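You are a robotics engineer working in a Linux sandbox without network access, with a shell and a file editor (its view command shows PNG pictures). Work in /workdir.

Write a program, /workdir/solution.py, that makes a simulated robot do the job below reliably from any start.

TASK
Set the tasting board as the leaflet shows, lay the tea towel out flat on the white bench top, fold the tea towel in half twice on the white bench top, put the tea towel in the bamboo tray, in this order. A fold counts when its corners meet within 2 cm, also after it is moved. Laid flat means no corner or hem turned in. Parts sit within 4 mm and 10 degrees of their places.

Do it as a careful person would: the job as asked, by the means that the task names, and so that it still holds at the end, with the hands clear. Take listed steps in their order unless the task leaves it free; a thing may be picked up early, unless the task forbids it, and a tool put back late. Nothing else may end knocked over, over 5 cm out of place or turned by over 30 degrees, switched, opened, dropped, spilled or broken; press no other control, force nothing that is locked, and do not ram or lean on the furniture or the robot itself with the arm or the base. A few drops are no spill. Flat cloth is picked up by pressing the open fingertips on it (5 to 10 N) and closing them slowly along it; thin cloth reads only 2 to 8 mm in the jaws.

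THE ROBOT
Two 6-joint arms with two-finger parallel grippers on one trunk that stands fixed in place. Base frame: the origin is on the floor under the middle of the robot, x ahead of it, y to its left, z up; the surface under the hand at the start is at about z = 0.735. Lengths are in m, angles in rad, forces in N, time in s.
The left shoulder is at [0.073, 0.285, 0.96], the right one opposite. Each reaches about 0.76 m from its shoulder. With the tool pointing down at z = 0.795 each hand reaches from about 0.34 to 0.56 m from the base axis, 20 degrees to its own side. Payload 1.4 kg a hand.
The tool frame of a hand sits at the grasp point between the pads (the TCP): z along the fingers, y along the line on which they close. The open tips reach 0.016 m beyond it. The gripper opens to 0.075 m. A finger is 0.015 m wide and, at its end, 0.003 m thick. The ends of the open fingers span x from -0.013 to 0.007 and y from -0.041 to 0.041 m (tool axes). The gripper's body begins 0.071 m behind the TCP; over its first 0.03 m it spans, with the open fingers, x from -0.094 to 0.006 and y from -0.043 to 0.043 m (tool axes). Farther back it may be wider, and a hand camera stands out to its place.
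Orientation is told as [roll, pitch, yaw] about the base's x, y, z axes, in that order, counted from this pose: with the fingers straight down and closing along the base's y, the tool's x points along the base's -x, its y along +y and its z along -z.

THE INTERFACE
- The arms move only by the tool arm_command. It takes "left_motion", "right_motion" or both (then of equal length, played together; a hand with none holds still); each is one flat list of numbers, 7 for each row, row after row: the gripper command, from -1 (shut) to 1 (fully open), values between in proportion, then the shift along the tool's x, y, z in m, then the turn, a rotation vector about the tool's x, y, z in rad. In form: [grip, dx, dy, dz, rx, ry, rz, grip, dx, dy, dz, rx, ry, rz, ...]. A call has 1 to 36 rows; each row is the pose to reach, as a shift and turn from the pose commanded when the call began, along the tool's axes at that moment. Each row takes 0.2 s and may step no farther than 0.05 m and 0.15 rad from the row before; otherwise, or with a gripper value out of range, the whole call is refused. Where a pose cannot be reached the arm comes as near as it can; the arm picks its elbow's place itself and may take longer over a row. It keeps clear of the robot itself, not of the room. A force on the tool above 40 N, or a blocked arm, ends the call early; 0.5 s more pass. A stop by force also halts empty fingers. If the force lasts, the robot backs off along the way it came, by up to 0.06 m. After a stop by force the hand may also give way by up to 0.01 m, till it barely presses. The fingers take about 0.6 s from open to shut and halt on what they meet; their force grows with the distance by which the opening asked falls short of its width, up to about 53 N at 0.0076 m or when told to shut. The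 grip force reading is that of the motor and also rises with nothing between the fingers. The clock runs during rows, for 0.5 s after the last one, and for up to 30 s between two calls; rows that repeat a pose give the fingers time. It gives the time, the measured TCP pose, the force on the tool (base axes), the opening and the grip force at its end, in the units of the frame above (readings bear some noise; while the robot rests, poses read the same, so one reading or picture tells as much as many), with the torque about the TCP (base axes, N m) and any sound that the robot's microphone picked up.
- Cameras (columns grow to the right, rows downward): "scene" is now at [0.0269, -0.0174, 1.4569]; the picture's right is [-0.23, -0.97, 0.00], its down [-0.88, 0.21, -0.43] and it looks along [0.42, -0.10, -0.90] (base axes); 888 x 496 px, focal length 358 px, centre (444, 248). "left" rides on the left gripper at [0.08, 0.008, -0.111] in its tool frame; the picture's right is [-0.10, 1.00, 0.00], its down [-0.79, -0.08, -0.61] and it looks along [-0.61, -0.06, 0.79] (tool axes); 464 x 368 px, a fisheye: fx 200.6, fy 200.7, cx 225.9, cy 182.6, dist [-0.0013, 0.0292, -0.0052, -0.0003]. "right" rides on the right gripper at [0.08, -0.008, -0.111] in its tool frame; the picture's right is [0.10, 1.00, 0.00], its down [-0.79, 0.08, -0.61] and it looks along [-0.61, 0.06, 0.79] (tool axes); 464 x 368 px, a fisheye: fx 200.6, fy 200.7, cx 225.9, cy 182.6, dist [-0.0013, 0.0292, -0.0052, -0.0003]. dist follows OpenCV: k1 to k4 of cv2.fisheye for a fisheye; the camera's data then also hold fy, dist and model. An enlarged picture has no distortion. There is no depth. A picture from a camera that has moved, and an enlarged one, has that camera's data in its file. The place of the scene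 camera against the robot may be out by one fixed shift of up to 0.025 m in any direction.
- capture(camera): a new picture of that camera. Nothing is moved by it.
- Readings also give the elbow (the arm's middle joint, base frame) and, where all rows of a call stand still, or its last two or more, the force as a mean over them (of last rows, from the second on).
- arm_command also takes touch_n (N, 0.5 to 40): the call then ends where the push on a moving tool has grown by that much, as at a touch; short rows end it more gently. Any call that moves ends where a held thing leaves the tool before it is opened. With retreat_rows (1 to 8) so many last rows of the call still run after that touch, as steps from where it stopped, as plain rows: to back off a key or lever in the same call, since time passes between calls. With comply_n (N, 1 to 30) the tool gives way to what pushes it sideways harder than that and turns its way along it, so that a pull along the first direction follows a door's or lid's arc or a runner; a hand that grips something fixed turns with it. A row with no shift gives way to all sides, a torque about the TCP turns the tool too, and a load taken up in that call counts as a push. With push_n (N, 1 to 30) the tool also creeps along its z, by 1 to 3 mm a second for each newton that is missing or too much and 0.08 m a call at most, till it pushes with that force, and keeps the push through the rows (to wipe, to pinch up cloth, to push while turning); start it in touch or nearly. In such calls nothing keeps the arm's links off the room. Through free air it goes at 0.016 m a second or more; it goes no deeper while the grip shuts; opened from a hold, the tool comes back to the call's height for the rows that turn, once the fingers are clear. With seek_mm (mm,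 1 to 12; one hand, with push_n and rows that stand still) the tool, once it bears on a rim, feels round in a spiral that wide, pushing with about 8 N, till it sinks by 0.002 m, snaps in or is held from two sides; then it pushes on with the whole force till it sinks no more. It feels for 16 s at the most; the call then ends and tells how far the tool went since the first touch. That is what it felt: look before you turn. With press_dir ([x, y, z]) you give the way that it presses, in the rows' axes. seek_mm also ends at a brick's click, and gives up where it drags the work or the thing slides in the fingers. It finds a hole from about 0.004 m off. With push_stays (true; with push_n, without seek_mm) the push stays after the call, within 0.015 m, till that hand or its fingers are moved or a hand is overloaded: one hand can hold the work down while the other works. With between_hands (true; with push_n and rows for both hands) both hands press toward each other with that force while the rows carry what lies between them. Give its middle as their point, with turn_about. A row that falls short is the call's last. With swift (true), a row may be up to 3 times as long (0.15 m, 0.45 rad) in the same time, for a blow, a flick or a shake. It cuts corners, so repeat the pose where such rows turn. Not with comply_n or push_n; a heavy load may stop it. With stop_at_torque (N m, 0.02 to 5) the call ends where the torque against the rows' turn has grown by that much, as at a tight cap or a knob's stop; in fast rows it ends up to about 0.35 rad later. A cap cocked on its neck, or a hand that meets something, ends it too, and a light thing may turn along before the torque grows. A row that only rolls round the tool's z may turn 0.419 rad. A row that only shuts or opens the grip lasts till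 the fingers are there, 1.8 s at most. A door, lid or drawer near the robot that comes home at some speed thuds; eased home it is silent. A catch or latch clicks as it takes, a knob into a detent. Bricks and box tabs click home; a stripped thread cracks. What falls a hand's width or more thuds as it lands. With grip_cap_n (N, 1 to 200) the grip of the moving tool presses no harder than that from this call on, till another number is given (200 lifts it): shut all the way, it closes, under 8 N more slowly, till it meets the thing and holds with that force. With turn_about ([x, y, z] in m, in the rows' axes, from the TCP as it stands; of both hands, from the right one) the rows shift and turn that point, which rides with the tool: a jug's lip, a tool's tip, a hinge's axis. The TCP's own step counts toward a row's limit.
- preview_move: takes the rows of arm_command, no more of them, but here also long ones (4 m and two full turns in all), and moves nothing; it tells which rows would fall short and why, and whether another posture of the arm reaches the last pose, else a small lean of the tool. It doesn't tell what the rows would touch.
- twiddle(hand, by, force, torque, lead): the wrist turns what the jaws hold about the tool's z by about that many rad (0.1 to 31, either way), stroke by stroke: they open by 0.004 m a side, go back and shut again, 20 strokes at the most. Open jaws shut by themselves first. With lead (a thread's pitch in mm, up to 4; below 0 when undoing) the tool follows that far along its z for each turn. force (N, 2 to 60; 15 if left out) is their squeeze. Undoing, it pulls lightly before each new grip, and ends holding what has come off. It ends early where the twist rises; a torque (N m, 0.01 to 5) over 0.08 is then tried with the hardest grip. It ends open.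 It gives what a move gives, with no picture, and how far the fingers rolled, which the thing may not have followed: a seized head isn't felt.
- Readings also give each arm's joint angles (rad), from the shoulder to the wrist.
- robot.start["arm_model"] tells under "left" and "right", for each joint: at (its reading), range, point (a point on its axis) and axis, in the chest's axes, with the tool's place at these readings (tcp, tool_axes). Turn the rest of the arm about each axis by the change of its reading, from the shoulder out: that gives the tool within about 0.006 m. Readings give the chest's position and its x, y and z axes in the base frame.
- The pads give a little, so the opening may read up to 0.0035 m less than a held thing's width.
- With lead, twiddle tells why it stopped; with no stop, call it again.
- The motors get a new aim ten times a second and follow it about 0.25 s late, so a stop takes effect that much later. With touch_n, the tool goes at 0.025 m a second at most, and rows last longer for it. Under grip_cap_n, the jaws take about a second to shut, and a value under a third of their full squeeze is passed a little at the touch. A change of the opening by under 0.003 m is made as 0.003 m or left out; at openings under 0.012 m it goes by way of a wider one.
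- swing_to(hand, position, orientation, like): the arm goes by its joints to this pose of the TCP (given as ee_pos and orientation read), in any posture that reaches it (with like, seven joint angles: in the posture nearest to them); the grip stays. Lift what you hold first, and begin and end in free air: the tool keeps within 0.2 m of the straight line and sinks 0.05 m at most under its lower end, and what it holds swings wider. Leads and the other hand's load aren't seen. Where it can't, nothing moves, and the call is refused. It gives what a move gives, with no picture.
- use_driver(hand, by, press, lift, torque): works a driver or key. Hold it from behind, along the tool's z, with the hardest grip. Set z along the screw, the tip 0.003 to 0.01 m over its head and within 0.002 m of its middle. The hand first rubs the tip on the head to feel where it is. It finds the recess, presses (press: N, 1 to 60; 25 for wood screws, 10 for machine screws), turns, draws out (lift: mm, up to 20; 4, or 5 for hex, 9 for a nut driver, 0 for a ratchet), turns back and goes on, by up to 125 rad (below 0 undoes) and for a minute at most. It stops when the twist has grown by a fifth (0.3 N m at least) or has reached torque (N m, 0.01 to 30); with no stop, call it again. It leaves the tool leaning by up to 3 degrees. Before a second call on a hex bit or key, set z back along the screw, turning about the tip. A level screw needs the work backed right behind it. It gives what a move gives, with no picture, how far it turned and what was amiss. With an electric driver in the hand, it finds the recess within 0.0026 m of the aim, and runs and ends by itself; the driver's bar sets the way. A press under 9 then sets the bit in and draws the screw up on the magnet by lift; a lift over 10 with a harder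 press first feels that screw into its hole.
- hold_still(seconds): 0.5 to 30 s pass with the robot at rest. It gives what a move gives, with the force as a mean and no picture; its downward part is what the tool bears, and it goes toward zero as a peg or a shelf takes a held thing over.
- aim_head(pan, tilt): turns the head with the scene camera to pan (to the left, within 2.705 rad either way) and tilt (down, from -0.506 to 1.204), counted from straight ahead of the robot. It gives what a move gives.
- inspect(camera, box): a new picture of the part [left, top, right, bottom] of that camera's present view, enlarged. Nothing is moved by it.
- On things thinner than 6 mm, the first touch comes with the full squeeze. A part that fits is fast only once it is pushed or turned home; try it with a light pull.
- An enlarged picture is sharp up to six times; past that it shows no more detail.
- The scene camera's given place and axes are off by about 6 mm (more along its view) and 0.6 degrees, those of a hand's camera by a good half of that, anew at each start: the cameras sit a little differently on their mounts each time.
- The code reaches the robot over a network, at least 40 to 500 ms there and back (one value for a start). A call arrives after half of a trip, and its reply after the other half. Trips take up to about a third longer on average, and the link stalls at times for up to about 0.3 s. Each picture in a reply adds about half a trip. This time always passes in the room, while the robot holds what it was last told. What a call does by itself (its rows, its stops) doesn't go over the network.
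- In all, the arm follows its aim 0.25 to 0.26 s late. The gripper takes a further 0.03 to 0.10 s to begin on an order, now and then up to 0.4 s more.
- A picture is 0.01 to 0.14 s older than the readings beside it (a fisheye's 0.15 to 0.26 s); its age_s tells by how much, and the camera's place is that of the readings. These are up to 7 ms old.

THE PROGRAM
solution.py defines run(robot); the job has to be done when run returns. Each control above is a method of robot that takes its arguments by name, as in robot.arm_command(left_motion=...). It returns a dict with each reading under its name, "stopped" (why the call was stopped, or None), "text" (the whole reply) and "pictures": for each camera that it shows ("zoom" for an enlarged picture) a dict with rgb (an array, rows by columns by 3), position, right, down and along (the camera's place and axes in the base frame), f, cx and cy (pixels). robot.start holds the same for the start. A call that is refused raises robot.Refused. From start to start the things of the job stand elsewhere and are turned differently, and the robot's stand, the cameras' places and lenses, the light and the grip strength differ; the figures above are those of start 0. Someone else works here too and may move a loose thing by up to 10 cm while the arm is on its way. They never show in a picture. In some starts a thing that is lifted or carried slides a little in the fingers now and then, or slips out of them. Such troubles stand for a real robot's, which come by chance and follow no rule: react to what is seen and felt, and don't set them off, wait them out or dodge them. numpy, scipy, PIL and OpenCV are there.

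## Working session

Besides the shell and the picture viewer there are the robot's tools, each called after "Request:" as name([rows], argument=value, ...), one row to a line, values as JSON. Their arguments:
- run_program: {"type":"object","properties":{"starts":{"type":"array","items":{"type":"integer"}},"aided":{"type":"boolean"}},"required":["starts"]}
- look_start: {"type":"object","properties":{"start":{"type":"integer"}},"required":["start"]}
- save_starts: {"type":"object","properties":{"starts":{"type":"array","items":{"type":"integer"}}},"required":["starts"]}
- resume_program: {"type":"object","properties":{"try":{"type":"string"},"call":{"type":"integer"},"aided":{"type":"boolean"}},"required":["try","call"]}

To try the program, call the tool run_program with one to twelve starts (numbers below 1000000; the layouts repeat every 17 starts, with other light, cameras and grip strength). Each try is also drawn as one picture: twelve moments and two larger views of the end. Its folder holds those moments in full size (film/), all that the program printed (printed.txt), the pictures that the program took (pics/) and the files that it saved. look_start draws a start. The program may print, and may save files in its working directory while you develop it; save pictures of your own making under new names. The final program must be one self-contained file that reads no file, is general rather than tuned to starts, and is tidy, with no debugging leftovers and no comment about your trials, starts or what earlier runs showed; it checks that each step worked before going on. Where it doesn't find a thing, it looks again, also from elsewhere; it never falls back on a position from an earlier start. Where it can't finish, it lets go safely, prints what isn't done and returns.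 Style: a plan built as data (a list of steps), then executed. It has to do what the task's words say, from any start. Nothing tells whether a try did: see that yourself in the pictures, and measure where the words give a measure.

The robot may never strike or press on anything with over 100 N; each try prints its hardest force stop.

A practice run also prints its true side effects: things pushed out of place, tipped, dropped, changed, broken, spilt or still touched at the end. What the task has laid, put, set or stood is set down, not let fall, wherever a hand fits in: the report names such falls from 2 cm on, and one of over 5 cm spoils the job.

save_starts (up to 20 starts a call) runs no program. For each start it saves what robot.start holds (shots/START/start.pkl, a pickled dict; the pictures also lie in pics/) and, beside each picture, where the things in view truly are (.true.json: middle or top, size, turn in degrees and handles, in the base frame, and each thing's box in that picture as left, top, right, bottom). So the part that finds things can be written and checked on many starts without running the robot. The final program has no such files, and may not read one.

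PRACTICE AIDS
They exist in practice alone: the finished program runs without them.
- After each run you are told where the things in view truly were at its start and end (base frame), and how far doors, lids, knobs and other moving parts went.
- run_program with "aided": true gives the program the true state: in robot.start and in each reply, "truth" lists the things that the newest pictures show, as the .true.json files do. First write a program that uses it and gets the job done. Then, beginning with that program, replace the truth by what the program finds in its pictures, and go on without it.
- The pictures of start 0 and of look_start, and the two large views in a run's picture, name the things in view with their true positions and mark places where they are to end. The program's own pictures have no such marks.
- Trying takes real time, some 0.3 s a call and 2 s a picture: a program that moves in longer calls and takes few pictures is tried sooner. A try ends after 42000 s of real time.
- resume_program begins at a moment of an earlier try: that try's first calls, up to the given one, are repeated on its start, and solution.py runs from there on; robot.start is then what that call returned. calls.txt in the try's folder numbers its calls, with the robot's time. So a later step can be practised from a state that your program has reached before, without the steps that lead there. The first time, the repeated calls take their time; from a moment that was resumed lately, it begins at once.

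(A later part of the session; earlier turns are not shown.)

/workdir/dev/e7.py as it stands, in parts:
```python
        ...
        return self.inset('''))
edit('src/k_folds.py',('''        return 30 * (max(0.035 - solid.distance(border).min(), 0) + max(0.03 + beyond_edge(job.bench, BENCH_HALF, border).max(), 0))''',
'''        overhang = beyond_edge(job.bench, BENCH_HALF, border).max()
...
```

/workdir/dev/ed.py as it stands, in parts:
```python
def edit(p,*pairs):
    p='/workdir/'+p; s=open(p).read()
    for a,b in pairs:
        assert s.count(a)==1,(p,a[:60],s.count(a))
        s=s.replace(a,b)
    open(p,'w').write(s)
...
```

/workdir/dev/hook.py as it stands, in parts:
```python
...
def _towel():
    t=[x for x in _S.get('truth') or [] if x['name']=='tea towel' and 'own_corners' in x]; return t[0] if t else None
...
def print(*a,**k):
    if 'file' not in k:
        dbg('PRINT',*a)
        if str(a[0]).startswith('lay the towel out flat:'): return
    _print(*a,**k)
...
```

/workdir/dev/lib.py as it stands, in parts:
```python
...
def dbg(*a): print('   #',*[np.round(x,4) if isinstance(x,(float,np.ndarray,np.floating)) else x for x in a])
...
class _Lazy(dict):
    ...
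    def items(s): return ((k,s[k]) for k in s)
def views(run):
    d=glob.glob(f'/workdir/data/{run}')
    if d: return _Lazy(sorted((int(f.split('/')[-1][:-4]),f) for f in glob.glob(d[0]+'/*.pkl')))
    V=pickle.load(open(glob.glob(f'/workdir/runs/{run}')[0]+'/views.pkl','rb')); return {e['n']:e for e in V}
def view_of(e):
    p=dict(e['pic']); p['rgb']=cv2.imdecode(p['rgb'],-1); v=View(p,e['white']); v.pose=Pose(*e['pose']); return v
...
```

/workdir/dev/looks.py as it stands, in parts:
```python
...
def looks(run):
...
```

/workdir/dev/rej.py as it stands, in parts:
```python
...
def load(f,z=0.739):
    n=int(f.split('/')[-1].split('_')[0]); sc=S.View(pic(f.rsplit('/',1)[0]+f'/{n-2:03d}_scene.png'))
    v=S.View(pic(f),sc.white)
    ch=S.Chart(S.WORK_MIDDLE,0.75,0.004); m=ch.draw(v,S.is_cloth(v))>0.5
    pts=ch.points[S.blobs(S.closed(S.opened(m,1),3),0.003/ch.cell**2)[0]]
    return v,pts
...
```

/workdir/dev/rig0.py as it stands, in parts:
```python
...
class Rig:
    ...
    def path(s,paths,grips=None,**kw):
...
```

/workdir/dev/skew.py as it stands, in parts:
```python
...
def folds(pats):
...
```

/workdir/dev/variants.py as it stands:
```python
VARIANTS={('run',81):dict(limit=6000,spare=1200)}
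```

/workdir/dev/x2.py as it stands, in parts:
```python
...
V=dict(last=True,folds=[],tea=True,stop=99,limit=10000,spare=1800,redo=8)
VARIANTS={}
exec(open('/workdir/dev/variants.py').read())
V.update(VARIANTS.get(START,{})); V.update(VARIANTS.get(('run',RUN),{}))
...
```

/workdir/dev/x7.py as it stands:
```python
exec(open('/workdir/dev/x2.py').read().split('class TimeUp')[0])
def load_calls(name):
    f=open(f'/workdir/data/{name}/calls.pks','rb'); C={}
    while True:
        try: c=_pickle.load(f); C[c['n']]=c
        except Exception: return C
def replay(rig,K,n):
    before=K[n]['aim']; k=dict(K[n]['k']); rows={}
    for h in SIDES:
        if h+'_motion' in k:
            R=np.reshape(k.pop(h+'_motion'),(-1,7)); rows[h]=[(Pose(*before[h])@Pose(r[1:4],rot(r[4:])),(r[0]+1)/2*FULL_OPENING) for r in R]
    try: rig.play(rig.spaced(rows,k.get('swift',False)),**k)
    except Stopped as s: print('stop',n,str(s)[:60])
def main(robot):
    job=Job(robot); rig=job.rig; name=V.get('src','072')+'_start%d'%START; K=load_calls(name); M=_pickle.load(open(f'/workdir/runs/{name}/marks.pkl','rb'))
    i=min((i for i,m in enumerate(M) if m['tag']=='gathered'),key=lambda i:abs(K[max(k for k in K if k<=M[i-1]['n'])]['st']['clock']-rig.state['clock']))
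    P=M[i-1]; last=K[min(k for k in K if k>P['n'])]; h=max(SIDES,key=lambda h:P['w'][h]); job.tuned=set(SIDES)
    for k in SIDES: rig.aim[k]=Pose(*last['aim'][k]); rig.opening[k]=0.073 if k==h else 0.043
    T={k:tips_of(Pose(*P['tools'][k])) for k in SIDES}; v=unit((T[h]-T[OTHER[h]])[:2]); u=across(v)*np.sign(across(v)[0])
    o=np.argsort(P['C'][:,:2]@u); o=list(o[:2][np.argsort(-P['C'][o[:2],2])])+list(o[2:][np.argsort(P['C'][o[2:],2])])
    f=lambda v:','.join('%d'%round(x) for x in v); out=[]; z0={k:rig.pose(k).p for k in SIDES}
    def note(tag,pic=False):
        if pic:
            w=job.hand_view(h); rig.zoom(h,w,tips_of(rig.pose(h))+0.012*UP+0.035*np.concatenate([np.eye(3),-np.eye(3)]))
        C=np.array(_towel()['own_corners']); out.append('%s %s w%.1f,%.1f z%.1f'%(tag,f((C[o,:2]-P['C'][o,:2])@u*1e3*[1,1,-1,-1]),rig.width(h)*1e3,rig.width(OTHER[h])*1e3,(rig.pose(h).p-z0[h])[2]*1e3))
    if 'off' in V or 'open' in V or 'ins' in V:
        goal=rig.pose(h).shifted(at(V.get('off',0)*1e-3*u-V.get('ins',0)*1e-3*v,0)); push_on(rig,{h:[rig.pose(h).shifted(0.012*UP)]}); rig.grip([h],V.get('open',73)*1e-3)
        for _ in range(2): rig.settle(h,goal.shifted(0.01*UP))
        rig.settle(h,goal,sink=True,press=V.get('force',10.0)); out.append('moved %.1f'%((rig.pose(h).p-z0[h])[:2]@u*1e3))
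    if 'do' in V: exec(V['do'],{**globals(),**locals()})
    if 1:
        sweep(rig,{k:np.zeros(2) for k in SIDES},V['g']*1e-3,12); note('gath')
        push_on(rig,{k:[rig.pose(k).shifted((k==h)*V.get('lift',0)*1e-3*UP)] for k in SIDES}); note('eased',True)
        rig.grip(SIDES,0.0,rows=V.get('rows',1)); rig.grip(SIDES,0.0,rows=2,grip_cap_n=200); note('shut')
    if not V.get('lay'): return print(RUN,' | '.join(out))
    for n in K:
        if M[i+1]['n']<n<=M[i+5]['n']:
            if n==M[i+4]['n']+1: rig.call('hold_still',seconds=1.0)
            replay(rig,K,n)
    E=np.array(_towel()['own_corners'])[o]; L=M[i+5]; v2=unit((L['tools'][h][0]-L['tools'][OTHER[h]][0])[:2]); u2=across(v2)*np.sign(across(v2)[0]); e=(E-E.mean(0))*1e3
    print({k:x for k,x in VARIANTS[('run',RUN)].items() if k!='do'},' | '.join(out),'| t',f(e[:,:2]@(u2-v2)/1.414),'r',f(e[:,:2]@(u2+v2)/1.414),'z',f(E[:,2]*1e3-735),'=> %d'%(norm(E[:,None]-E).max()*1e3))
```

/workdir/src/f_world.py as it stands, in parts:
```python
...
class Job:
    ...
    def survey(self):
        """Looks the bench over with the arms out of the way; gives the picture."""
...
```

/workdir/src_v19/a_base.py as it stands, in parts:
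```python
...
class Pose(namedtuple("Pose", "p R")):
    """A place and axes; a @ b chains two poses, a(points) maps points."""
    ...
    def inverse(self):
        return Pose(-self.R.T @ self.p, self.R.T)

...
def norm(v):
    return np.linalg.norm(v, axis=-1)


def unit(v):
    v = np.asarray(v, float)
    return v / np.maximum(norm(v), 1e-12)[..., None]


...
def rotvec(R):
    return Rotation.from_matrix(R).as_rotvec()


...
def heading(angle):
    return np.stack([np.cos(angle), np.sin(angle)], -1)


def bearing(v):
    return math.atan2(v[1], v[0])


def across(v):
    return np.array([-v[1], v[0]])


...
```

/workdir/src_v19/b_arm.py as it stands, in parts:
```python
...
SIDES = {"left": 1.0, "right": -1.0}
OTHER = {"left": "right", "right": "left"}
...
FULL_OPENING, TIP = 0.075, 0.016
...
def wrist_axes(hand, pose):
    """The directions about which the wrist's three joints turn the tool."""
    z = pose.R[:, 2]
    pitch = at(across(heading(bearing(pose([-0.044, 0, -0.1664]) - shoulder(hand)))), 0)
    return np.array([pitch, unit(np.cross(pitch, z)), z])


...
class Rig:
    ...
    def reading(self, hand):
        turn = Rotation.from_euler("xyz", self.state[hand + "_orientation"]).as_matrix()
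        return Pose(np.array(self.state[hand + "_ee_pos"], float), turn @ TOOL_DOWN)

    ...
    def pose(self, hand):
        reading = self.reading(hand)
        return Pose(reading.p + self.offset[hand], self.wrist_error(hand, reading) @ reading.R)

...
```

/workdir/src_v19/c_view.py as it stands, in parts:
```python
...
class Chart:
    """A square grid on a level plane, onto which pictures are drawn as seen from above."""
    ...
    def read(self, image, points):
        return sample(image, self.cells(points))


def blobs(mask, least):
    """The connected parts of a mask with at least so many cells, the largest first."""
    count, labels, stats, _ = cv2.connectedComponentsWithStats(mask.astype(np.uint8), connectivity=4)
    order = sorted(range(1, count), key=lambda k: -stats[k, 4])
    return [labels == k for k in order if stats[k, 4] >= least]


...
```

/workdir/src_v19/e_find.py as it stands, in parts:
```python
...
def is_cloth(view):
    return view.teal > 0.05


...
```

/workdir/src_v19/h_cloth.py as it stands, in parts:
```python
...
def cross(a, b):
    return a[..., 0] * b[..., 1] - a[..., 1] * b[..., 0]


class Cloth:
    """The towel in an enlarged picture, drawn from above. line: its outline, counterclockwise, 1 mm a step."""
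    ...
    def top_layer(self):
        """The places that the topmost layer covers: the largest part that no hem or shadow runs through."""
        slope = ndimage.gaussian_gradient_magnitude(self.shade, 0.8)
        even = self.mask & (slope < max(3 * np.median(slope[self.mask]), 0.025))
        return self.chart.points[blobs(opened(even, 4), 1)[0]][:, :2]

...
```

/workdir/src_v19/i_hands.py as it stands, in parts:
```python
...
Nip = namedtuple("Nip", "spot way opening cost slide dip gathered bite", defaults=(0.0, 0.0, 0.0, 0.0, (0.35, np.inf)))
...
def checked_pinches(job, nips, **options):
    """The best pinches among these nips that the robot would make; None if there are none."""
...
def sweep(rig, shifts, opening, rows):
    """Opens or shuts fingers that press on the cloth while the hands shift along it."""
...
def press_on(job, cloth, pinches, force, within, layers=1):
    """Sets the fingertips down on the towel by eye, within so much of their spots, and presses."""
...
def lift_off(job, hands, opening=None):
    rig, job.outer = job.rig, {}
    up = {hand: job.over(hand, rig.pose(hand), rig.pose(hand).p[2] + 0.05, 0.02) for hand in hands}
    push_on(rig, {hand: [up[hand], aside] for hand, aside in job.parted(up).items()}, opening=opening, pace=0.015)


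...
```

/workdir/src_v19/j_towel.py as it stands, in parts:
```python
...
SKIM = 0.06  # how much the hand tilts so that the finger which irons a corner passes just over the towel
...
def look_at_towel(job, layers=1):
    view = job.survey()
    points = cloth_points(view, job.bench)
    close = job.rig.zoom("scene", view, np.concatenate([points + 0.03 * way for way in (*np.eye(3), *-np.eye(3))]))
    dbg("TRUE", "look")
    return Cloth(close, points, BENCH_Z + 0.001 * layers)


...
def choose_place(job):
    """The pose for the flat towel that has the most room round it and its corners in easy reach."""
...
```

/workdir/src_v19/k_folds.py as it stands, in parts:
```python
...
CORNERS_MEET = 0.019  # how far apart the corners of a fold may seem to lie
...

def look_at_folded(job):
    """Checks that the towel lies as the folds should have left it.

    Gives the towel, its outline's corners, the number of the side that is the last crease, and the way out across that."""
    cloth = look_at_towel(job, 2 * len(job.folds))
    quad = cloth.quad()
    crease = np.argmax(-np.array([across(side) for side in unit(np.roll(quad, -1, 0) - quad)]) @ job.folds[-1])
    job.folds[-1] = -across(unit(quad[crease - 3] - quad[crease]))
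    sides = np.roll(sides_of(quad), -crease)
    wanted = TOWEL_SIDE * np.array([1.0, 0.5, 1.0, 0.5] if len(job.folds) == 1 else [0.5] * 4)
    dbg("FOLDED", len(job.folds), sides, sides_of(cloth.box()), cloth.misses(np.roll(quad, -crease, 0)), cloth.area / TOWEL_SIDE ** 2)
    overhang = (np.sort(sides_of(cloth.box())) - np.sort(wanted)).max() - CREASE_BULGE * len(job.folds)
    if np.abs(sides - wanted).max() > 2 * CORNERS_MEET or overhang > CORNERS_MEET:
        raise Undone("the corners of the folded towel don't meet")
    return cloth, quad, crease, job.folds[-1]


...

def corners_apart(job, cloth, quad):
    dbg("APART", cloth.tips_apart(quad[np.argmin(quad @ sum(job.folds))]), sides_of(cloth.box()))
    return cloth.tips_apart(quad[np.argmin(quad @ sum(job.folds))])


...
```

```bash
cd /workdir; cat src/f_world.py; sed -n 636,668p runs/072_start270/calls.txt | cut -c1-150
```

```text
# ---------------------------------------------------------------- what is where

BRISK = {"pace": 0.044, "turn": 0.135}
OPEN_HAND = hand_balls(0.05)
HEAD_PANS, HEAD_TILT = (0.0, -0.35, 0.35), 1.05
PATIENCE = 36000.0  # seconds of real time after which the towel is not laid out anew


def parked(hand):
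    return Pose(np.array([0.06, 0.56 * SIDES[hand], 0.97]), tool_axes(1.5 * SIDES[hand]))


def part_blocks(part):
    pose, kind = upright(part.pose.p, part.pose.yaw), part.kind
    base = pose.p[2]
    if kind is LID:
        return [Block(pose, np.zeros(2), kind.radius, base + 0.013), Block(pose, np.zeros(2), 0.007, base + kind.height)]
    blocks = [Block(pose, np.zeros(2), kind.radius, base + kind.height)]
    if kind is POT:
        blocks.append(Block(pose, np.array([0.048, 0.0]), 0.005, base + 0.045))
    return blocks


class Job:
    """The robot and what is known of the bench."""

    def __init__(self, robot):
        self.rig = Rig(robot)
        self.scene = self.board_view = None  # the last pictures of the whole bench and of the board
        self.bench = self.board = self.leaflet = self.tray = None
        self.placed = {}  # by seat name: the part's pose in the board's axes
        self.loose, self.cloth_blocks = [], []
        self.held = {}  # by hand: the part in it, posed in the tool's axes
        self.tuned = set()  # the hands whose cameras have been set against their fingers
        self.offsets = {}  # by hand: its offset as set by the board or the tray, and at each good pinch since then
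        self.twists = {}  # by hand: its twist as set by the board or the tray, and by each sight of the flat towel since
        self.failed = []  # ways of taking hold that came to nothing
        self.misses = dict.fromkeys(SIDES, 0)  # by hand: how many pinches in a row it has missed
        self.outer = {}  # by hand that holds the towel's edge: the side of the outer finger along the tool's y
        self.place = None  # where the towel is laid out; x points away from the robot
        self.folds = []  # for each fold, the way from the loose edges to its crease
        self.creases = []  # the ways to edges that are likely creases, each with the towel's area up to which that holds
        self.lays = 0  # how often the towel has been lifted to open it
        self.setbacks = 0  # how many of these lays in a row came to nothing
        self.mended = {}  # by the number of a flaw in the towel: how large it was at each try to mend it
        self.curled_end = 1.0  # 1 if the flat towel's far right corner stood higher than the far left one, else -1
        self.turned_over = False  # whether it lies as it was turned over, with its far hem turned in
        self.pans = itertools.cycle(HEAD_PANS)
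        self.chance = np.random.default_rng(0)
        self.began = time.time()

    def has_time(self):
        return time.time() - self.began < PATIENCE

    def turn_head(self):
        """Aims the scene camera at the bench, another way each time, if it rides on the head."""
        with contextlib.suppress(Trouble, AttributeError):
            self.rig.call("aim_head", pan=next(self.pans), tilt=HEAD_TILT)

    def blocks(self, without=None, tray_open=False):
        blocks = [*ROBOT_BLOCKS, Block(self.board, BOARD_HALF, 0.0, BOARD_Z)]
        if self.leaflet:
            blocks.append(self.leaflet)
        if self.tray and tray_open:
            wall = upright([TRAY_HALF[0] - 0.004, 0, 0])
            blocks += [Block(self.tray @ upright([0, 0, 0], side * np.pi / 2) @ wall, np.array([0.004, TRAY_HALF[1]]), 0.0,
                             TRAY_RIM_Z) for side in range(4)]
        elif self.tray:
            blocks.append(Block(self.tray, TRAY_HALF, 0.0, TRAY_RIM_Z))
        return blocks + [block for part in self.on_board() + self.loose if part is not without
                         for block in part_blocks(part)]

    def on_board(self):
        return [Part(seat.kind, self.board @ self.placed[seat.name]) for seat in SEATS if seat.name in self.placed]

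    def in_open(self, point, margin):
        """Whether a point is on the bench, and neither on nor behind the leaflet."""
        behind = self.leaflet and beyond_edge(self.leaflet.pose @ upright([0.3, 0, 0]),
                                              self.leaflet.half + [0.31, 0.1], point) < 0
        return beyond_edge(self.bench, BENCH_HALF, point) < -margin and not behind

    def over(self, hand, pose, z, least=0.05):
        """A pose at a height over another, drawn in till it is in reach and clear of the leaflet."""
        pose = drawn_in(self.rig, hand, pose.at_height(z), least)
        for _ in range(24 if self.leaflet else 0):
            if Room([self.leaflet]).gap(pose, OPEN_HAND) > 0.02:
                break
            pose = pose.shifted(-0.005 * at(heading(facing_out(hand, pose.p)), 0))
        return pose

    def round_to(self, hand, a, b):
        """The way of an empty hand between two poses well over the bench."""
        return [self.over(hand, pose, pose.p[2], 0.0) for pose in way_round(self.rig, hand, a, b)]

    def rising(self, hand):
        """The way that lifts an empty hand well over the things on the bench."""
        pose = self.rig.pose(hand)
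        return [self.over(hand, pose, z) for z in (0.83, 0.9) if z > pose.p[2] + 0.015] or [pose]

    def park(self, wanted=SIDES):
        """Takes the arms out of the scene camera's view."""
        rig = self.rig
        hands = [hand for hand in wanted if norm(rig.pose(hand).p - parked(hand).p) > 0.05]
        for hand in [hand for hand in hands if hand not in self.held and rig.opening[hand] < 0.001]:
            rig.grip([hand], 0.036)
        for hand in [hand for hand in hands if not rig.elbow_up(hand)]:
            rig.swing(hand, parked(hand))
            hands.remove(hand)
        ways = {hand: self.rising(hand) for hand in hands}
        if ways:
            rig.move({hand: way + self.round_to(hand, way[-1], parked(hand)) for hand, way in ways.items()}, **BRISK)
        for hand in [hand for hand in wanted if hand in rig.unsure]:
            rig.swing(hand, parked(hand))

    def way_to(self, hand, pose):
        """The way of an empty hand to well over a pose."""
        up = self.rising(hand)
        return up + self.round_to(hand, up[-1], self.over(hand, pose, max(pose.p[2], 0.9), 0.3))

    def parted(self, poses):
        """Poses of the hands, moved aside toward their shoulders as far as it takes for them to rise and turn freely."""
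        balls, room = hand_balls(0.04), Room(self.blocks())
        for _ in range(15 if len(poses) > 1 else 0):
            if self.rig.gap(poses, balls) > 0.05:
                break
            steps = {hand: pose.shifted(0.01 * at(unit((shoulder(hand) - pose.p)[:2] + [0.25, 0]), 0))
                     for hand, pose in poses.items()}
            poses = {hand: step if room.gap(step, balls) > 0.015 and self.rig.slack(hand, step) > 0.02 else poses[hand]
                     for hand, step in steps.items()}
        return poses

    def come_to(self, goals, opening):
        """Brings empty hands down to poses from above."""
        rig, aside = self.rig, self.parted(goals)
        rig.move({hand: self.way_to(hand, pose) for hand, pose in aside.items()}, opening, **BRISK)
        rig.move({hand: [self.over(hand, pose, max(pose.p[2], 0.84), 0.02), pose] + [goals[hand]] * (aside is not goals)
                  for hand, pose in aside.items()})

    def survey(self):
        """Looks the bench over with the arms out of the way; gives the picture."""
        rig = self.rig
        self.park()
        view = self.scene = rig.look("scene")
        if norm(view.pose.p[:2] - WORK_MIDDLE) > 1.5 * (view.pose.p[2] - BENCH_Z):
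            raise Unseen("the scene camera sees the bench too nearly edge-on to work by")
        if self.tray is None:
            tray, score = find_tray(view, WORK_MIDDLE, 0.75, [])
            self.tray = levelled(tray, BENCH_Z) if score > 0.75 else None
        board, close = board_in_scene(rig, view, self.tray)
        if self.board is None:
            rig.shift_camera("scene", [view, close], UP * (BOARD_Z - board.p[2]))
            board = board.at_height(BOARD_Z)
            self.bench = find_bench(view, robot_mask(rig, view))
            self.placed = {seat.name: seat.place for seat in seats_filled(close, board)}
        else:
            board = Pose(close.on_level(close.project(board.p), BOARD_Z), board.R)
        self.board, self.board_view = levelled(board, BOARD_Z), close
        self.leaflet = find_leaflet(view, self.bench, self.board) or self.leaflet
        others = [block for block in (Block(self.board, BOARD_HALF, 0.0, BOARD_Z), self.leaflet) if block]
        tray, score = find_tray(view, WORK_MIDDLE, 0.75, others)
        if score > 0.55:
            self.tray = levelled(tray, BENCH_Z)
        self.cloth_blocks = self.heap_blocks(view)
        self.loose = self.loose_parts("scene", view) if len(self.placed) < len(SEATS) else []
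        dbg("survey", self.board.p, np.degrees(self.board.yaw), list(self.placed), *[(p.kind.name, p.pose.p.round(3).tolist()) for p in self.loose])
        return view

    def heap_blocks(self, view):
        """Posts that stand for the crumpled towel."""
        chart = Chart(WORK_MIDDLE, 0.6, 0.005, BENCH_Z + 0.01)
        cloth = (chart.draw(view, is_cloth(view)) > 0.5) & (beyond_edge(self.bench, BENCH_HALF, chart.points) < -0.02)
        depth = ndimage.distance_transform_edt(opened(cloth, 1))[::4, ::4] * chart.cell
        return [Block(upright(point), np.zeros(2), 0.011, BENCH_Z + min(0.02 + inset, 0.055))
                for point, inset in zip(chart.points[::4, ::4][depth > 0], depth[depth > 0])]

    def loose_parts(self, camera, view):
        parts = []
        for kind in (POT, LID, CUP):
            for spot in spots_of(kind, view, WORK_MIDDLE, 0.75):
                taken = any(norm(spot - part.pose.p[:2]) < 0.033 for part in self.on_board() + parts)
                if taken or not self.in_open(spot, 0.005):
                    continue
                base = BOARD_Z - 0.002 if beyond_edge(self.board, BOARD_HALF, spot) < 0 else BENCH_Z
                middle = view.on_level(view.project(at(spot, BENCH_Z + 0.7 * kind.height)), base + 0.7 * kind.height)
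                close = self.rig.zoom(camera, view, middle + 0.065 * np.concatenate([np.eye(3), -np.eye(3)]))
                fit = fit_part(kind.edges, close, upright(at(middle, base)), [0.005, 0.005, 0.0005], 0.01)
                if fit.share > 0.5:
                    pose = spout_turn(close, fit.pose, np.arange(-3.1, 3.2, 0.1)) if kind is POT else fit.pose
                    parts.append(Part(kind, levelled(pose, base)))
                else:
                    dbg("not a", kind.name, spot, fit.share)
        return parts

    def hand_view(self, hand):
        """A picture by a hand's camera, whose place is set against the fingertips at the first chance."""
        rig = self.rig
        view = rig.look(hand)
        if hand not in self.tuned and hand not in self.held and rig.width(hand) > 0.03:
            tool = rig.pose(hand)
            fit = fit_pose([view], lambda eye, reach: finger_edges(rig.width(hand)), tool,
                           [0.004, 0.004, 0.004, 0, 0, 0], [0.006, 0.004, 0.002, 0.001])
            dbg("fingers", hand, tool.inverse()(fit.pose.p), fit.share)
            if fit.share > 0.7:
                rig.shift_camera(hand, [view], tool.p - fit.pose.p)
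                self.tuned.add(hand)
        return view

    def finger_mask(self, hand, view):
        tool = self.rig.pose(hand)
        return view.covered([tool(cloud) for cloud in finger_clouds(self.rig.width(hand))], 2).astype(np.float32)

    def sight_board(self, hand, view, parts=()):
        """Sets a hand right by the board as its camera sees it; True if the board is not where it was."""
        hidden = np.maximum(not_board(view), view.covered([part.pose(part.kind.body) for part in parts], 3))
        seen = sight_slab(view, self.board, BOARD_HALF, board_edges, hidden)
        moved = norm(seen.p - self.board.p) > 0.035 or abs(wrap(seen.yaw - self.board.yaw)) > 0.17
        if moved:
            self.board = levelled(seen, BOARD_Z)
        self.rig.register(hand, [view], seen, self.board)
        self.offsets[hand], self.twists[hand] = [self.rig.offset[hand]], [self.rig.twist[hand]]
        return moved

    def sight_tray(self, hand, view):
        """Sets a hand right by the tray as its camera sees it."""
        rim = self.tray.at_height(TRAY_RIM_Z)
        seen = sight_slab(view, rim, TRAY_HALF, tray_edges, not_board(view))
        if norm(seen.p - rim.p) > 0.04:
            raise Trouble("the tray isn't where it was")
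        self.rig.register(hand, [view], seen, rim)
        self.offsets[hand], self.twists[hand] = [self.rig.offset[hand]], [self.rig.twist[hand]]

    def stray(self, hand):
        """How far a hand's offset is from its usual one."""
        return self.rig.offset[hand] - np.median(self.offsets[hand], 0)


def sight_slab(view, guess, half, edges, hidden):
    """The pose of the board or the tray in a picture by a hand's camera."""
    def fitted(start, reaches):
        return fit_pose([view], edges, start, [0.012, 0.012, 0.008, 0.04, 0.04, 0.08],
                        [*reaches, 0.006, 0.003, 0.002, 0.001], [hidden])

    fit = fitted(guess, [])
    if fit.share < 0.75:
        chart = Chart(guess.p, 0.27, 0.004, guess.p[2])
        rough, _ = find_slab(chart, wood_evidence(view, chart), half, guess.yaw + np.arange(-0.6, 0.61, 0.06))
        fit = max(fit, *(fitted(start, reaches) for start in (guess, rough) for reaches in ([0.012], [0.02, 0.012])),
                  key=lambda f: f.share)
    dbg("slab seen", (fit.pose.p - guess.p) * 1e3, np.degrees(rotvec(fit.pose.R @ guess.R.T)), fit.share)
    if fit.share < 0.5:
        raise Trouble("the hand's camera doesn't show the board or the tray clearly")
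    return fit.pose


def tune(job, hand):
    """Has a hand look at the tray or the board, unless it has been set right by one of them."""
    if hand in job.offsets:
        return
    slab = min((slab for slab in (job.tray, job.board) if slab), key=lambda s: norm((s.p - shoulder(hand))[:2]))
    yaw = facing_out(hand, slab.p)
    pose = Pose(at(slab.p[:2] - 0.06 * heading(yaw), 0.87), tool_axes(yaw, 0.1))
    job.come_to({hand: drawn_in(job.rig, hand, pose, 0.4)}, 0.05)
    view = job.hand_view(hand)
    if slab is job.tray:
        job.sight_tray(hand, view)
    else:
        job.sight_board(hand, view, job.on_board())
636 829.4 s arm_command
637 829.6 s inspect
638 831.5 s arm_command
639 831.6 s inspect
640 833.6 s arm_command
641 833.7 s inspect
642 838.0 s arm_command
643 839.2 s hold_still
644 839.3 s capture
645 840.5 s hold_still
646 840.6 s capture
647 841.8 s arm_command
648 842.8 s arm_command
649 843.8 s arm_command
650 846.3 s arm_command
651 847.4 s hold_still
652 847.5 s capture
653 848.7 s hold_still
654 848.9 s capture
655 852.1 s arm_command
656 853.7 s hold_still
657 856.5 s arm_command
658 857.6 s arm_command
659 858.8 s arm_command
660 860.4 s arm_command
661 862.3 s arm_command
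662 869.4 s arm_command
663 869.5 s capture
664 869.8 s inspect
665 870.2 s inspect
666 870.4 s capture
667 870.7 s inspect
668 871.1 s inspect
```

```bash
cd /workdir/dev; cat rej2.py; echo ----; cat seq.py; echo ----; cat looks.py; echo ---; cat pick.py; echo ---; cat q1.py
```

```text
import sys; sys.path.insert(0,'/workdir/dev')
from rej import *
def tile(s,n,W=480):
    f=f'/workdir/runs/083_start{s}/pics/{n:03d}_zoom.png'; v,pts=load(f); c=S.Cloth(v,pts,0.739); q=c.quad()
    im=cv2.imread(f); top=c.top_layer()
    P=lambda p: tuple(np.round(v.project(S.at(p,0.739))).astype(int).tolist())
    for k in q:
        tips=c.line[c.turns(3,5)]; tm=top[np.argmin(S.norm(top-k))]+0.004*S.unit(k-c.middle)
        for t in tips[S.norm(tips-k)<0.045]: cv2.circle(im,P(t),3,(0,0,255),-1)
        cv2.circle(im,P(tm),3,(255,0,255),-1)
        cv2.putText(im,f'{1e3*c.tips_apart(k):.0f}',P(k+0.3*(c.middle-k)),0,0.9,(0,0,0),2)
    sides=S.sides_of(q); over=(np.sort(S.sides_of(c.box()))-0.146).max()-0.007
    cv2.putText(im,f'{s}:{n}',(130,26),0,0.9,(0,0,255),2); cv2.putText(im,f'o{1e3*over:.0f}',(130,60),0,0.9,(0,0,255),2)
    im=im[:,124:764]; return cv2.resize(im,None,fx=W/640,fy=W/640,interpolation=cv2.INTER_AREA)
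if __name__=='__main__':
    T=[tile(*map(int,a.split(':'))) for a in sys.argv[1:]]
    while len(T)%4: T.append(np.zeros_like(T[0]))
    cv2.imwrite('/workdir/pics/a.png',np.vstack([np.hstack(T[i:i+4]) for i in range(0,len(T),4)]))
----
import sys
run,a,b=sys.argv[1],int(sys.argv[2]),int(sys.argv[3]); last=None; s=''
for l in open(f'/workdir/runs/{run}/calls.txt'):
    w=l.split(); n,t=int(w[0]),float(w[1])
    if a<=n<=b:
        k={'arm_command':'a','capture':'C','inspect':'Z','hold_still':'h','preview_move':'P','swing_to':'S'}[w[3]]
        s+=(f'\n[{n} {t:.0f}] ' if n%25==0 else '')+k+(f'{t-last:.1f}' if k in 'aS' else '')+(' '+' '.join(w[4:]) if w[4:] else '')+' '
    last=t
print(s)
----
import sys, os, re, cv2, numpy as np
def looks(run):
    d=f'/workdir/runs/{run}/pics'
    fs={int(f.split('_')[0]):f for f in os.listdir(d) if f.endswith('.png')}
    t={int(l.split()[0]):float(l.split()[1]) for l in open(f'/workdir/runs/{run}/calls.txt')}
    out=[]
    for n in sorted(fs):
        if 'scene' in fs[n] and 'zoom' in fs.get(n+1,'') and 'zoom' in fs.get(n+2,'') and 'zoom' not in fs.get(n+3,''):
            out.append((n+2,t.get(n+2,0),f'{d}/{fs[n+2]}'))
    return out
if __name__=='__main__':
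    run=sys.argv[1]; a,b=int(sys.argv[2]),int(sys.argv[3]); cols=int(sys.argv[4]); W=int(sys.argv[5])
    L=[x for x in looks(run) if a<=x[0]<=b]
    H=int(W*.75); tiles=[]
    for n,t,f in L:
        im=cv2.imread(f); s=min(W/im.shape[1],H/im.shape[0]); im=cv2.resize(im,None,fx=s,fy=s,interpolation=cv2.INTER_AREA)
        T=np.zeros((H,W,3),np.uint8); T[:im.shape[0],:im.shape[1]]=im[:H,:W]
        cv2.putText(T,f'{n} {t:.0f}s',(2,12),0,0.42,(0,0,255),1); tiles.append(T)
    while len(tiles)%cols: tiles.append(np.zeros((H,W,3),np.uint8))
    cv2.imwrite('/workdir/pics/a.png',np.vstack([np.hstack(tiles[i:i+cols]) for i in range(0,len(tiles),cols)])); print(len(L))
---
import sys, cv2, numpy as np, glob
cols,W=int(sys.argv[1]),int(sys.argv[2]); H=int(W*496/888); tiles=[]
for a in sys.argv[3:]:
    run,ns=a.split(':')
    for n in ns.split(','):
        im=cv2.imread(glob.glob(f'/workdir/runs/{run}/pics/{int(n):03d}_*.png')[0]); s=min(W/im.shape[1],H/im.shape[0]); im=cv2.resize(im,None,fx=s,fy=s,interpolation=cv2.INTER_AREA)
        T=np.zeros((H,W,3),np.uint8); T[:im.shape[0],:im.shape[1]]=im[:H,:W]
        cv2.putText(T,f'{run[-3:]}:{n}',(2,16),0,0.55,(0,0,255),2); tiles.append(T)
while len(tiles)%cols: tiles.append(np.zeros((H,W,3),np.uint8))
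cv2.imwrite('/workdir/pics/a.png',np.vstack([np.hstack(tiles[i:i+cols]) for i in range(0,len(tiles),cols)]))
---
from lib import *
V=views('072_start270')
class J: pass
for n in (689,783,1172,1241,2634):
    e=V[n]; v=view_of(e)
    t=[x for x in e['truth'] if x['name']=='tea towel'][0]
    C=np.array(t['own_corners'])
    ch=Chart(np.array(t['centre'][:2]),0.15,0.004); m=ch.draw(v,is_cloth(v))>0.5
    c=Cloth(v,ch.points[m],0.739); q=c.quad()
    k=np.argmin(norm(q-C.mean(0)[:2]))
    print(n,e['cam'],round(c.tips_apart(q[k])*1e3),(np.sort(norm(C[:,None]-C)[np.triu_indices(4,1)])*1000).round())
```

```bash
cd /workdir/dev; cat rej.py | head -20; cat > pairs.py <<'E'
from looks import *
T=[]
for a in sys.argv[1:]:
    s,ns=a.split(':'); L=looks(f'083_start{s}')
    for n in map(int,ns.split(',')):
        i=[k for k,x in enumerate(L) if x[0]==n][0]
        for m,t,f in (L[i-4],L[i-1],L[i]):
            im=cv2.resize(cv2.imread(f)[:,144:744],(316,261),interpolation=cv2.INTER_AREA); cv2.putText(im,f'{s}:{m}',(2,14),0,.5,(0,0,255),1); T.append(im)
while len(T)%6: T.append(0*T[0])
cv2.imwrite('/workdir/pics/a.png',np.vstack([np.hstack(T[i:i+6]) for i in range(0,len(T),6)]))
E
python3 pairs.py 298:2277,4873,5735 300:4145,6693 303:4552,6273 305:936 299:768,2145,3326 308:1259
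```

```text
import sys, json, pickle, importlib.util, cv2, numpy as np
sys.path.insert(0,'/workdir/dev'); from looks import looks
spec=importlib.util.spec_from_file_location('S','/workdir/solution.py'); S=importlib.util.module_from_spec(spec); spec.loader.exec_module(S)
def pic(f):
    d=json.load(open(f[:-4]+'.json')); d['rgb']=cv2.imread(f)[...,::-1]; return d
def load(f,z=0.739):
    n=int(f.split('/')[-1].split('_')[0]); sc=S.View(pic(f.rsplit('/',1)[0]+f'/{n-2:03d}_scene.png'))
    v=S.View(pic(f),sc.white)
    ch=S.Chart(S.WORK_MIDDLE,0.75,0.004); m=ch.draw(v,S.is_cloth(v))>0.5
    pts=ch.points[S.blobs(S.closed(S.opened(m,1),3),0.003/ch.cell**2)[0]]
    return v,pts
if __name__=='__main__':
    out={}
    for s in sys.argv[2:]:
        rows=[]
        for n,t,f in looks(f'083_start{s}'):
            im=cv2.imread(f,cv2.IMREAD_REDUCED_COLOR_4).astype(int); d=json.load(open(f[:-4]+'.json'))
            m=(im[...,1]-im[...,2])>0.08*im.sum(-1); ys,xs=np.nonzero(m)
            if len(xs)<50: continue
            R=np.array([d['right'],d['down'],d['along']]); r=np.c_[(xs*4+2-d['cx'])/d['f'],(ys*4+2-d['cy'])/d['f'],np.ones(len(xs))]@R
```

View /workdir/pics/a.png

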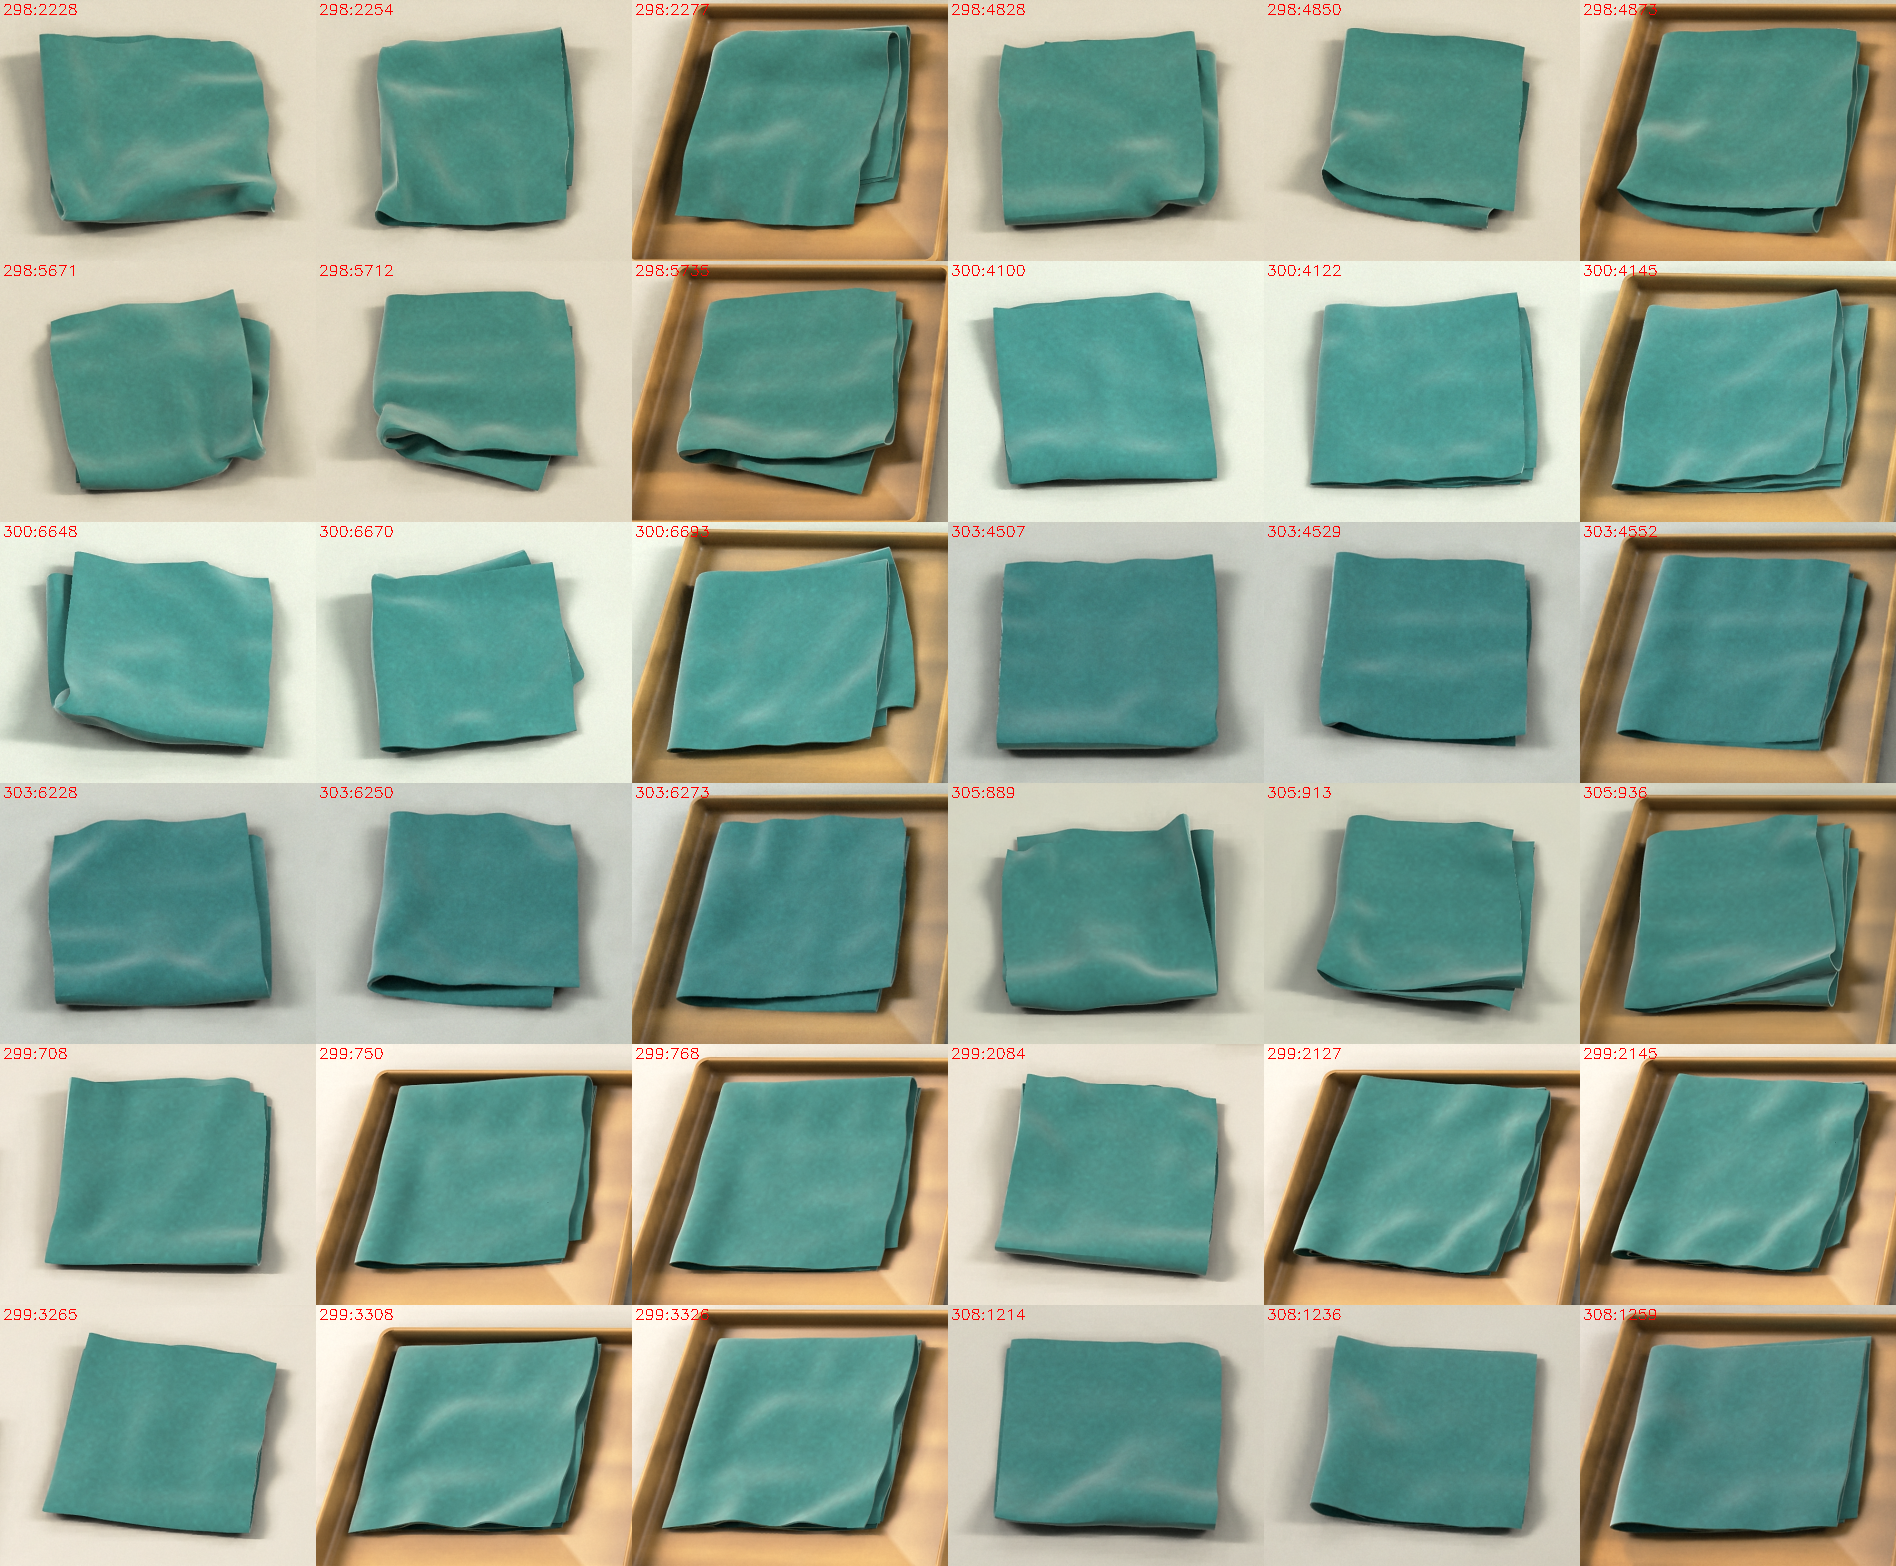

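```bash
cd /workdir; cp -r src src_v20; cd dev; cat > e8.py <<'E'
from ed import edit
edit('src/k_folds.py',
('''def look_at_folded(job):''','''def look_at_folded(job, leeway=1.0):'''),
('''    if np.abs(sides - wanted).max() > 2 * CORNERS_MEET or overhang > CORNERS_MEET:''',
 '''    if max(np.abs(sides - wanted).max() / 2, overhang) > leeway * CORNERS_MEET:'''),
('''def corners_apart(job, cloth, quad):''',
'''def draw_top(job, cloth, tip, pivot, ahead, aside, by):
    """Pins the layer whose tip shows beyond the top one, and draws the top one so far round the folded corner."""
    rig, narrow = job.rig, 0.013
    pin = [Nip(tip - 0.006 * ahead - inset * aside + (narrow + 0.003) / 2 * way, way, narrow, 5 * inset, dip=-SKIM)
           for inset in (0.012, 0.025) for way in heading(bearing(ahead) + np.arange(-3, 4) * 0.4)]
    draw = [Nip(pivot + along * ahead + 0.032 * aside, way, 0.03, 5 * (0.11 - along))
            for along in (0.11, 0.095) for way in heading(bearing(ahead) + np.arange(-3, 4) * 0.4)]
    pinner = "left" if aside[1] > 0 else "right"
    drawer = OTHER[pinner]
    pinches = checked_pinches(job, {pinner: pin, drawer: draw})
    if not pinches:
        return False
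    dbg("draw top", by, *[(h, p.nip.spot.round(3).tolist(), p.tool.R[:, 2].round(2).tolist(), round(p.ease, 2)) for h, p in pinches.items()])
    press_on(job, cloth, pinches, 7.0, 0.003, 4)
    arm = pinches[drawer].nip.spot - pivot
    stroke = by * cross(aside, ahead) * across(arm)
    goal = rig.pose(drawer).p[:2] + stroke
    for _ in range(3):
        left = (goal - rig.pose(drawer).p[:2]) @ unit(stroke)
        if left > 0.002:
            sweep(rig, {drawer: left * unit(stroke)}, rig.opening[drawer], 5)
            dbg("TRUE", "drawn", left)
    lift_off(job, SIDES)
    return True


def align_top(job):
    """Turns the top layer back onto the others, where the fold has left it short and swung aside."""
    cloth, quad, _, out = look_at_folded(job, 2.0)
    ahead, aside = -out, across(out) * -np.sign(across(out) @ job.folds[0])
    low, top = (cloth.line[np.argmax(cloth.line @ (a + 0.4 * b))] for a, b in ((ahead, aside), (aside, ahead)))
    pivot, askew = quad[np.argmin(quad @ (ahead + aside))], (low - top) @ unit(ahead - aside)
    dbg("ASKEW", askew, (low - top) @ ahead, (low - top) @ aside, norm(cloth.top_layer() - top).min())
    if askew > 0.013:
        return draw_top(job, cloth, low, pivot, ahead, aside, askew / norm(top - pivot))


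def corners_apart(job, cloth, quad):'''))
E
python3 e8.py
python3 - <<'E'
s=open('/workdir/dev/x7.py').read()
s=s.replace("    if 'do' in V: exec(V['do'],{**globals(),**locals()})\n","""    if V.get('same'):
        for n in K:
            if P['n']<n<=M[i+1]['n']: replay(rig,K,n)
        note('shut')
    elif 'do' in V: exec(V['do'],{**globals(),**locals()})
""")
s=s.replace("(r[0]+1)/2*FULL_OPENING)","max((r[0]+1)/2*FULL_OPENING,HOLD.get(h,0)))").replace("def load_calls","HOLD={}\ndef load_calls")
s=s[:s.index("    E=np.array(_towel()")]
s+='''    L=M[i+5]; v2=unit((L['tools'][h][0]-L['tools'][OTHER[h]][0])[:2]); u2=across(v2)*np.sign(across(v2)[0])
    def show(tag,C=None):
        E=np.array(_towel()['own_corners'] if C is None else C)[o]; e=(E-E[0])*1e3; O=(E[0]-L['C'][o[0]])*1e3
        print(tag,' '.join('%d,%d'%(x[:2]@v2,x[:2]@u2) for x in (O,*e[1:])),'z',f(E[:,2]*1e3-735),'=> %d'%(norm(E[:,None]-E).max()*1e3))
    print(' | '.join(out)); show('laid')
    if 'cure' not in V: return
    for n in K:
        if M[i+5]['n']<n<=M[i+8]['n']: replay(rig,K,n)
    import glob
    for k in SIDES:
        for n in range(P['n'],0,-1):
            p=f'/workdir/data/{name}/{n}.pkl'
            if os.path.exists(p):
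                e=_pickle.load(open(p,'rb'))
                if e['cam']==k and e['pic'].get('dist') is not None: break
        keep=rig.state; rig.state=e['state']; rd=rig.reading(k); tool=Pose(*e['tools'][k])
        rig.offset[k]=tool.p-rd.p; rig.twist[k]=np.linalg.solve(wrist_axes(k,rd).T,rotvec(tool.R@rd.R.T))
        raw=rd@tool.inverse()@Pose(*e['pose']); rig.camera_shift[k]=raw.R.T@(raw.p-np.array(e['pic']['position'])); rig.state=keep
        st=K[max(n for n in K if n<=P['n'])]['st']; rig.offset[k]=P['tools'][k][0]-np.array(st[k+'_ee_pos'])
        job.offsets[k],job.twists[k]=[rig.offset[k]],[rig.twist[k]]*9
    job.survey(); job.place=choose_place(job); job.folds=[-v2,-u2]
    for code in V['cure']:
        m=len(_S.get('marks',[]))
        try: exec(code,{**globals(),**locals()})
        except Trouble as t: print('trouble',t)
        for x in _S['marks'][m:]: show(' '+x['tag'],x['C'])
    look_at_towel(job,4); show('end')
'''
open('/workdir/dev/x10.py','w').write(s)
open('/workdir/dev/variants.py','w').write("VARIANTS={('run',85):dict(same=True,cure=['align_top(job)'])}\n")
E
python3 - <<'E'
import pickle
M=pickle.load(open('/workdir/runs/072_start270/marks.pkl','rb')); i=[k for k,m in enumerate(M) if m['tag']=='gathered'][0]; print([(m['n'],m['tag']) for m in M[i-1:i+10]])
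E
cat > t76.py <<'E'
from lib import *
from skew import folds
for name,q in folds(sys.argv[1:]):
    e=views(name)[q['look']['n']]; v=view_of(e); C=q['look']['C']
    T={h:np.array(q['pressed']['tools'][h][0]) for h in SIDES}; h=min(T,key=lambda h:norm(T[h][:2]-q['pressed']['C'].mean(0)[:2])); L=q['laid']
    aside=unit((L['tools'][h][0]-L['tools'][OTHER[h]][0])[:2]); ahead=across(aside)*np.sign(across(aside)[0])
    ch=Chart(C.mean(0)[:2],0.25,0.004); m=blobs(ch.draw(v,is_cloth(v))>0.5,100)[0]; cloth=Cloth(v,ch.points[m],0.739)
    low, top = (cloth.line[np.argmax(cloth.line @ (a + 0.4 * b))] for a, b in ((ahead, aside), (aside, ahead)))
    print('%3.0f'%(norm(C[:,None]-C).max()*1e3),name[-3:],q['look']['n'],'askew %3.0f (%3.0f %3.0f) top %2.0f'%tuple(1e3*np.array([(low - top) @ unit(ahead - aside),(low-top)@ahead,(low-top)@aside,norm(cloth.top_layer() - top).min()])))
E
python3 t76.py 066 072 081 | sort -n | paste - - ; python3 build.py x10.py
```

```text
[(630, 'pressed'), (635, 'gathered'), (637, 'shut'), (638, 'lifted'), (643, 'hung'), (645, 'ready'), (646, 'laid'), (648, 'opened'), (649, 'out'), (654, 'look'), (657, 'look')]
 11 278 2018 askew   6 (  3  -5) top  2	 12 264 2893 askew   1 (  1  -1) top  4
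 13 262 1208 askew   1 (  0  -1) top  4	 13 277 820 askew   6 (  3  -5) top  2
 14 266 1753 askew   7 (  4  -5) top  3	 14 284 1802 askew   1 (  1  -1) top  6
 15 270 2553 askew  16 (  8 -15) top  2	 16 264 1233 askew   2 (  1  -1) top 11
 16 267 2132 askew   1 (  1  -1) top  8	 16 277 1778 askew  15 ( 14  -7) top 12
 17 256 786 askew   3 (  2  -2) top  3	 17 275 1074 askew   3 (  2  -3) top  4
 19 262 720 askew   1 (  1  -1) top  5	 21 250 527 askew  15 ( 13  -8) top  3
 21 264 1978 askew  18 ( 16 -10) top  9	 21 285 794 askew  16 (  8 -15) top  2
 22 276 1083 askew  22 ( 16 -16) top  2	 24 269 887 askew  30 ( 23 -19) top  2
 24 271 1452 askew   8 (  6  -5) top  3	 24 273 2515 askew  46 ( 28 -37) top  3
 24 277 1323 askew  24 ( 21 -13) top  5	 26 282 1367 askew   1 (  1  -1) top  3
 26 286 1533 askew   5 (  3  -4) top 13	 27 266 2826 askew  22 ( 19 -13) top  6
 28 270 1117 askew  16 ( 14  -8) top  2	 30 265 916 askew  26 ( 20 -17) top  5
 30 270 654 askew  29 ( 24 -16) top  5	 30 284 1205 askew  27 ( 23 -15) top  3
 31 267 1147 askew  38 ( 24 -30) top  8	 31 282 690 askew  31 ( 24 -20) top  5
 33 274 1040 askew  25 ( 23 -12) top  6	 38 285 1771 askew  32 ( 22 -24) top  3
 39 274 1712 askew  41 ( 37 -21) top  2	 39 286 879 askew  33 ( 31 -15) top  3
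 41 276 2268 askew  47 ( 38 -28) top  3	 42 283 1427 askew  43 ( 31 -30) top  2
 45 281 1787 askew  31 ( 26 -17) top 19	 49 283 792 askew  65 ( 44 -48) top  5
 52 252 517 askew  56 ( 44 -35) top  1	 52 272 2961 askew  54 ( 42 -33) top  3
 53 281 994 askew  21 ( 11 -19) top  4	 59 266 1074 askew   1 (  1  -1) top  2
3280 lines
```

```bash
cd /workdir; grep -n -A3 "^def across\|^def heading" src/a_base.py
```

```text
96:def heading(angle):
97-    return np.stack([np.cos(angle), np.sin(angle)], -1)
98-
99-
--
104:def across(v):
105-    return np.array([-v[1], v[0]])
106-
107-
```

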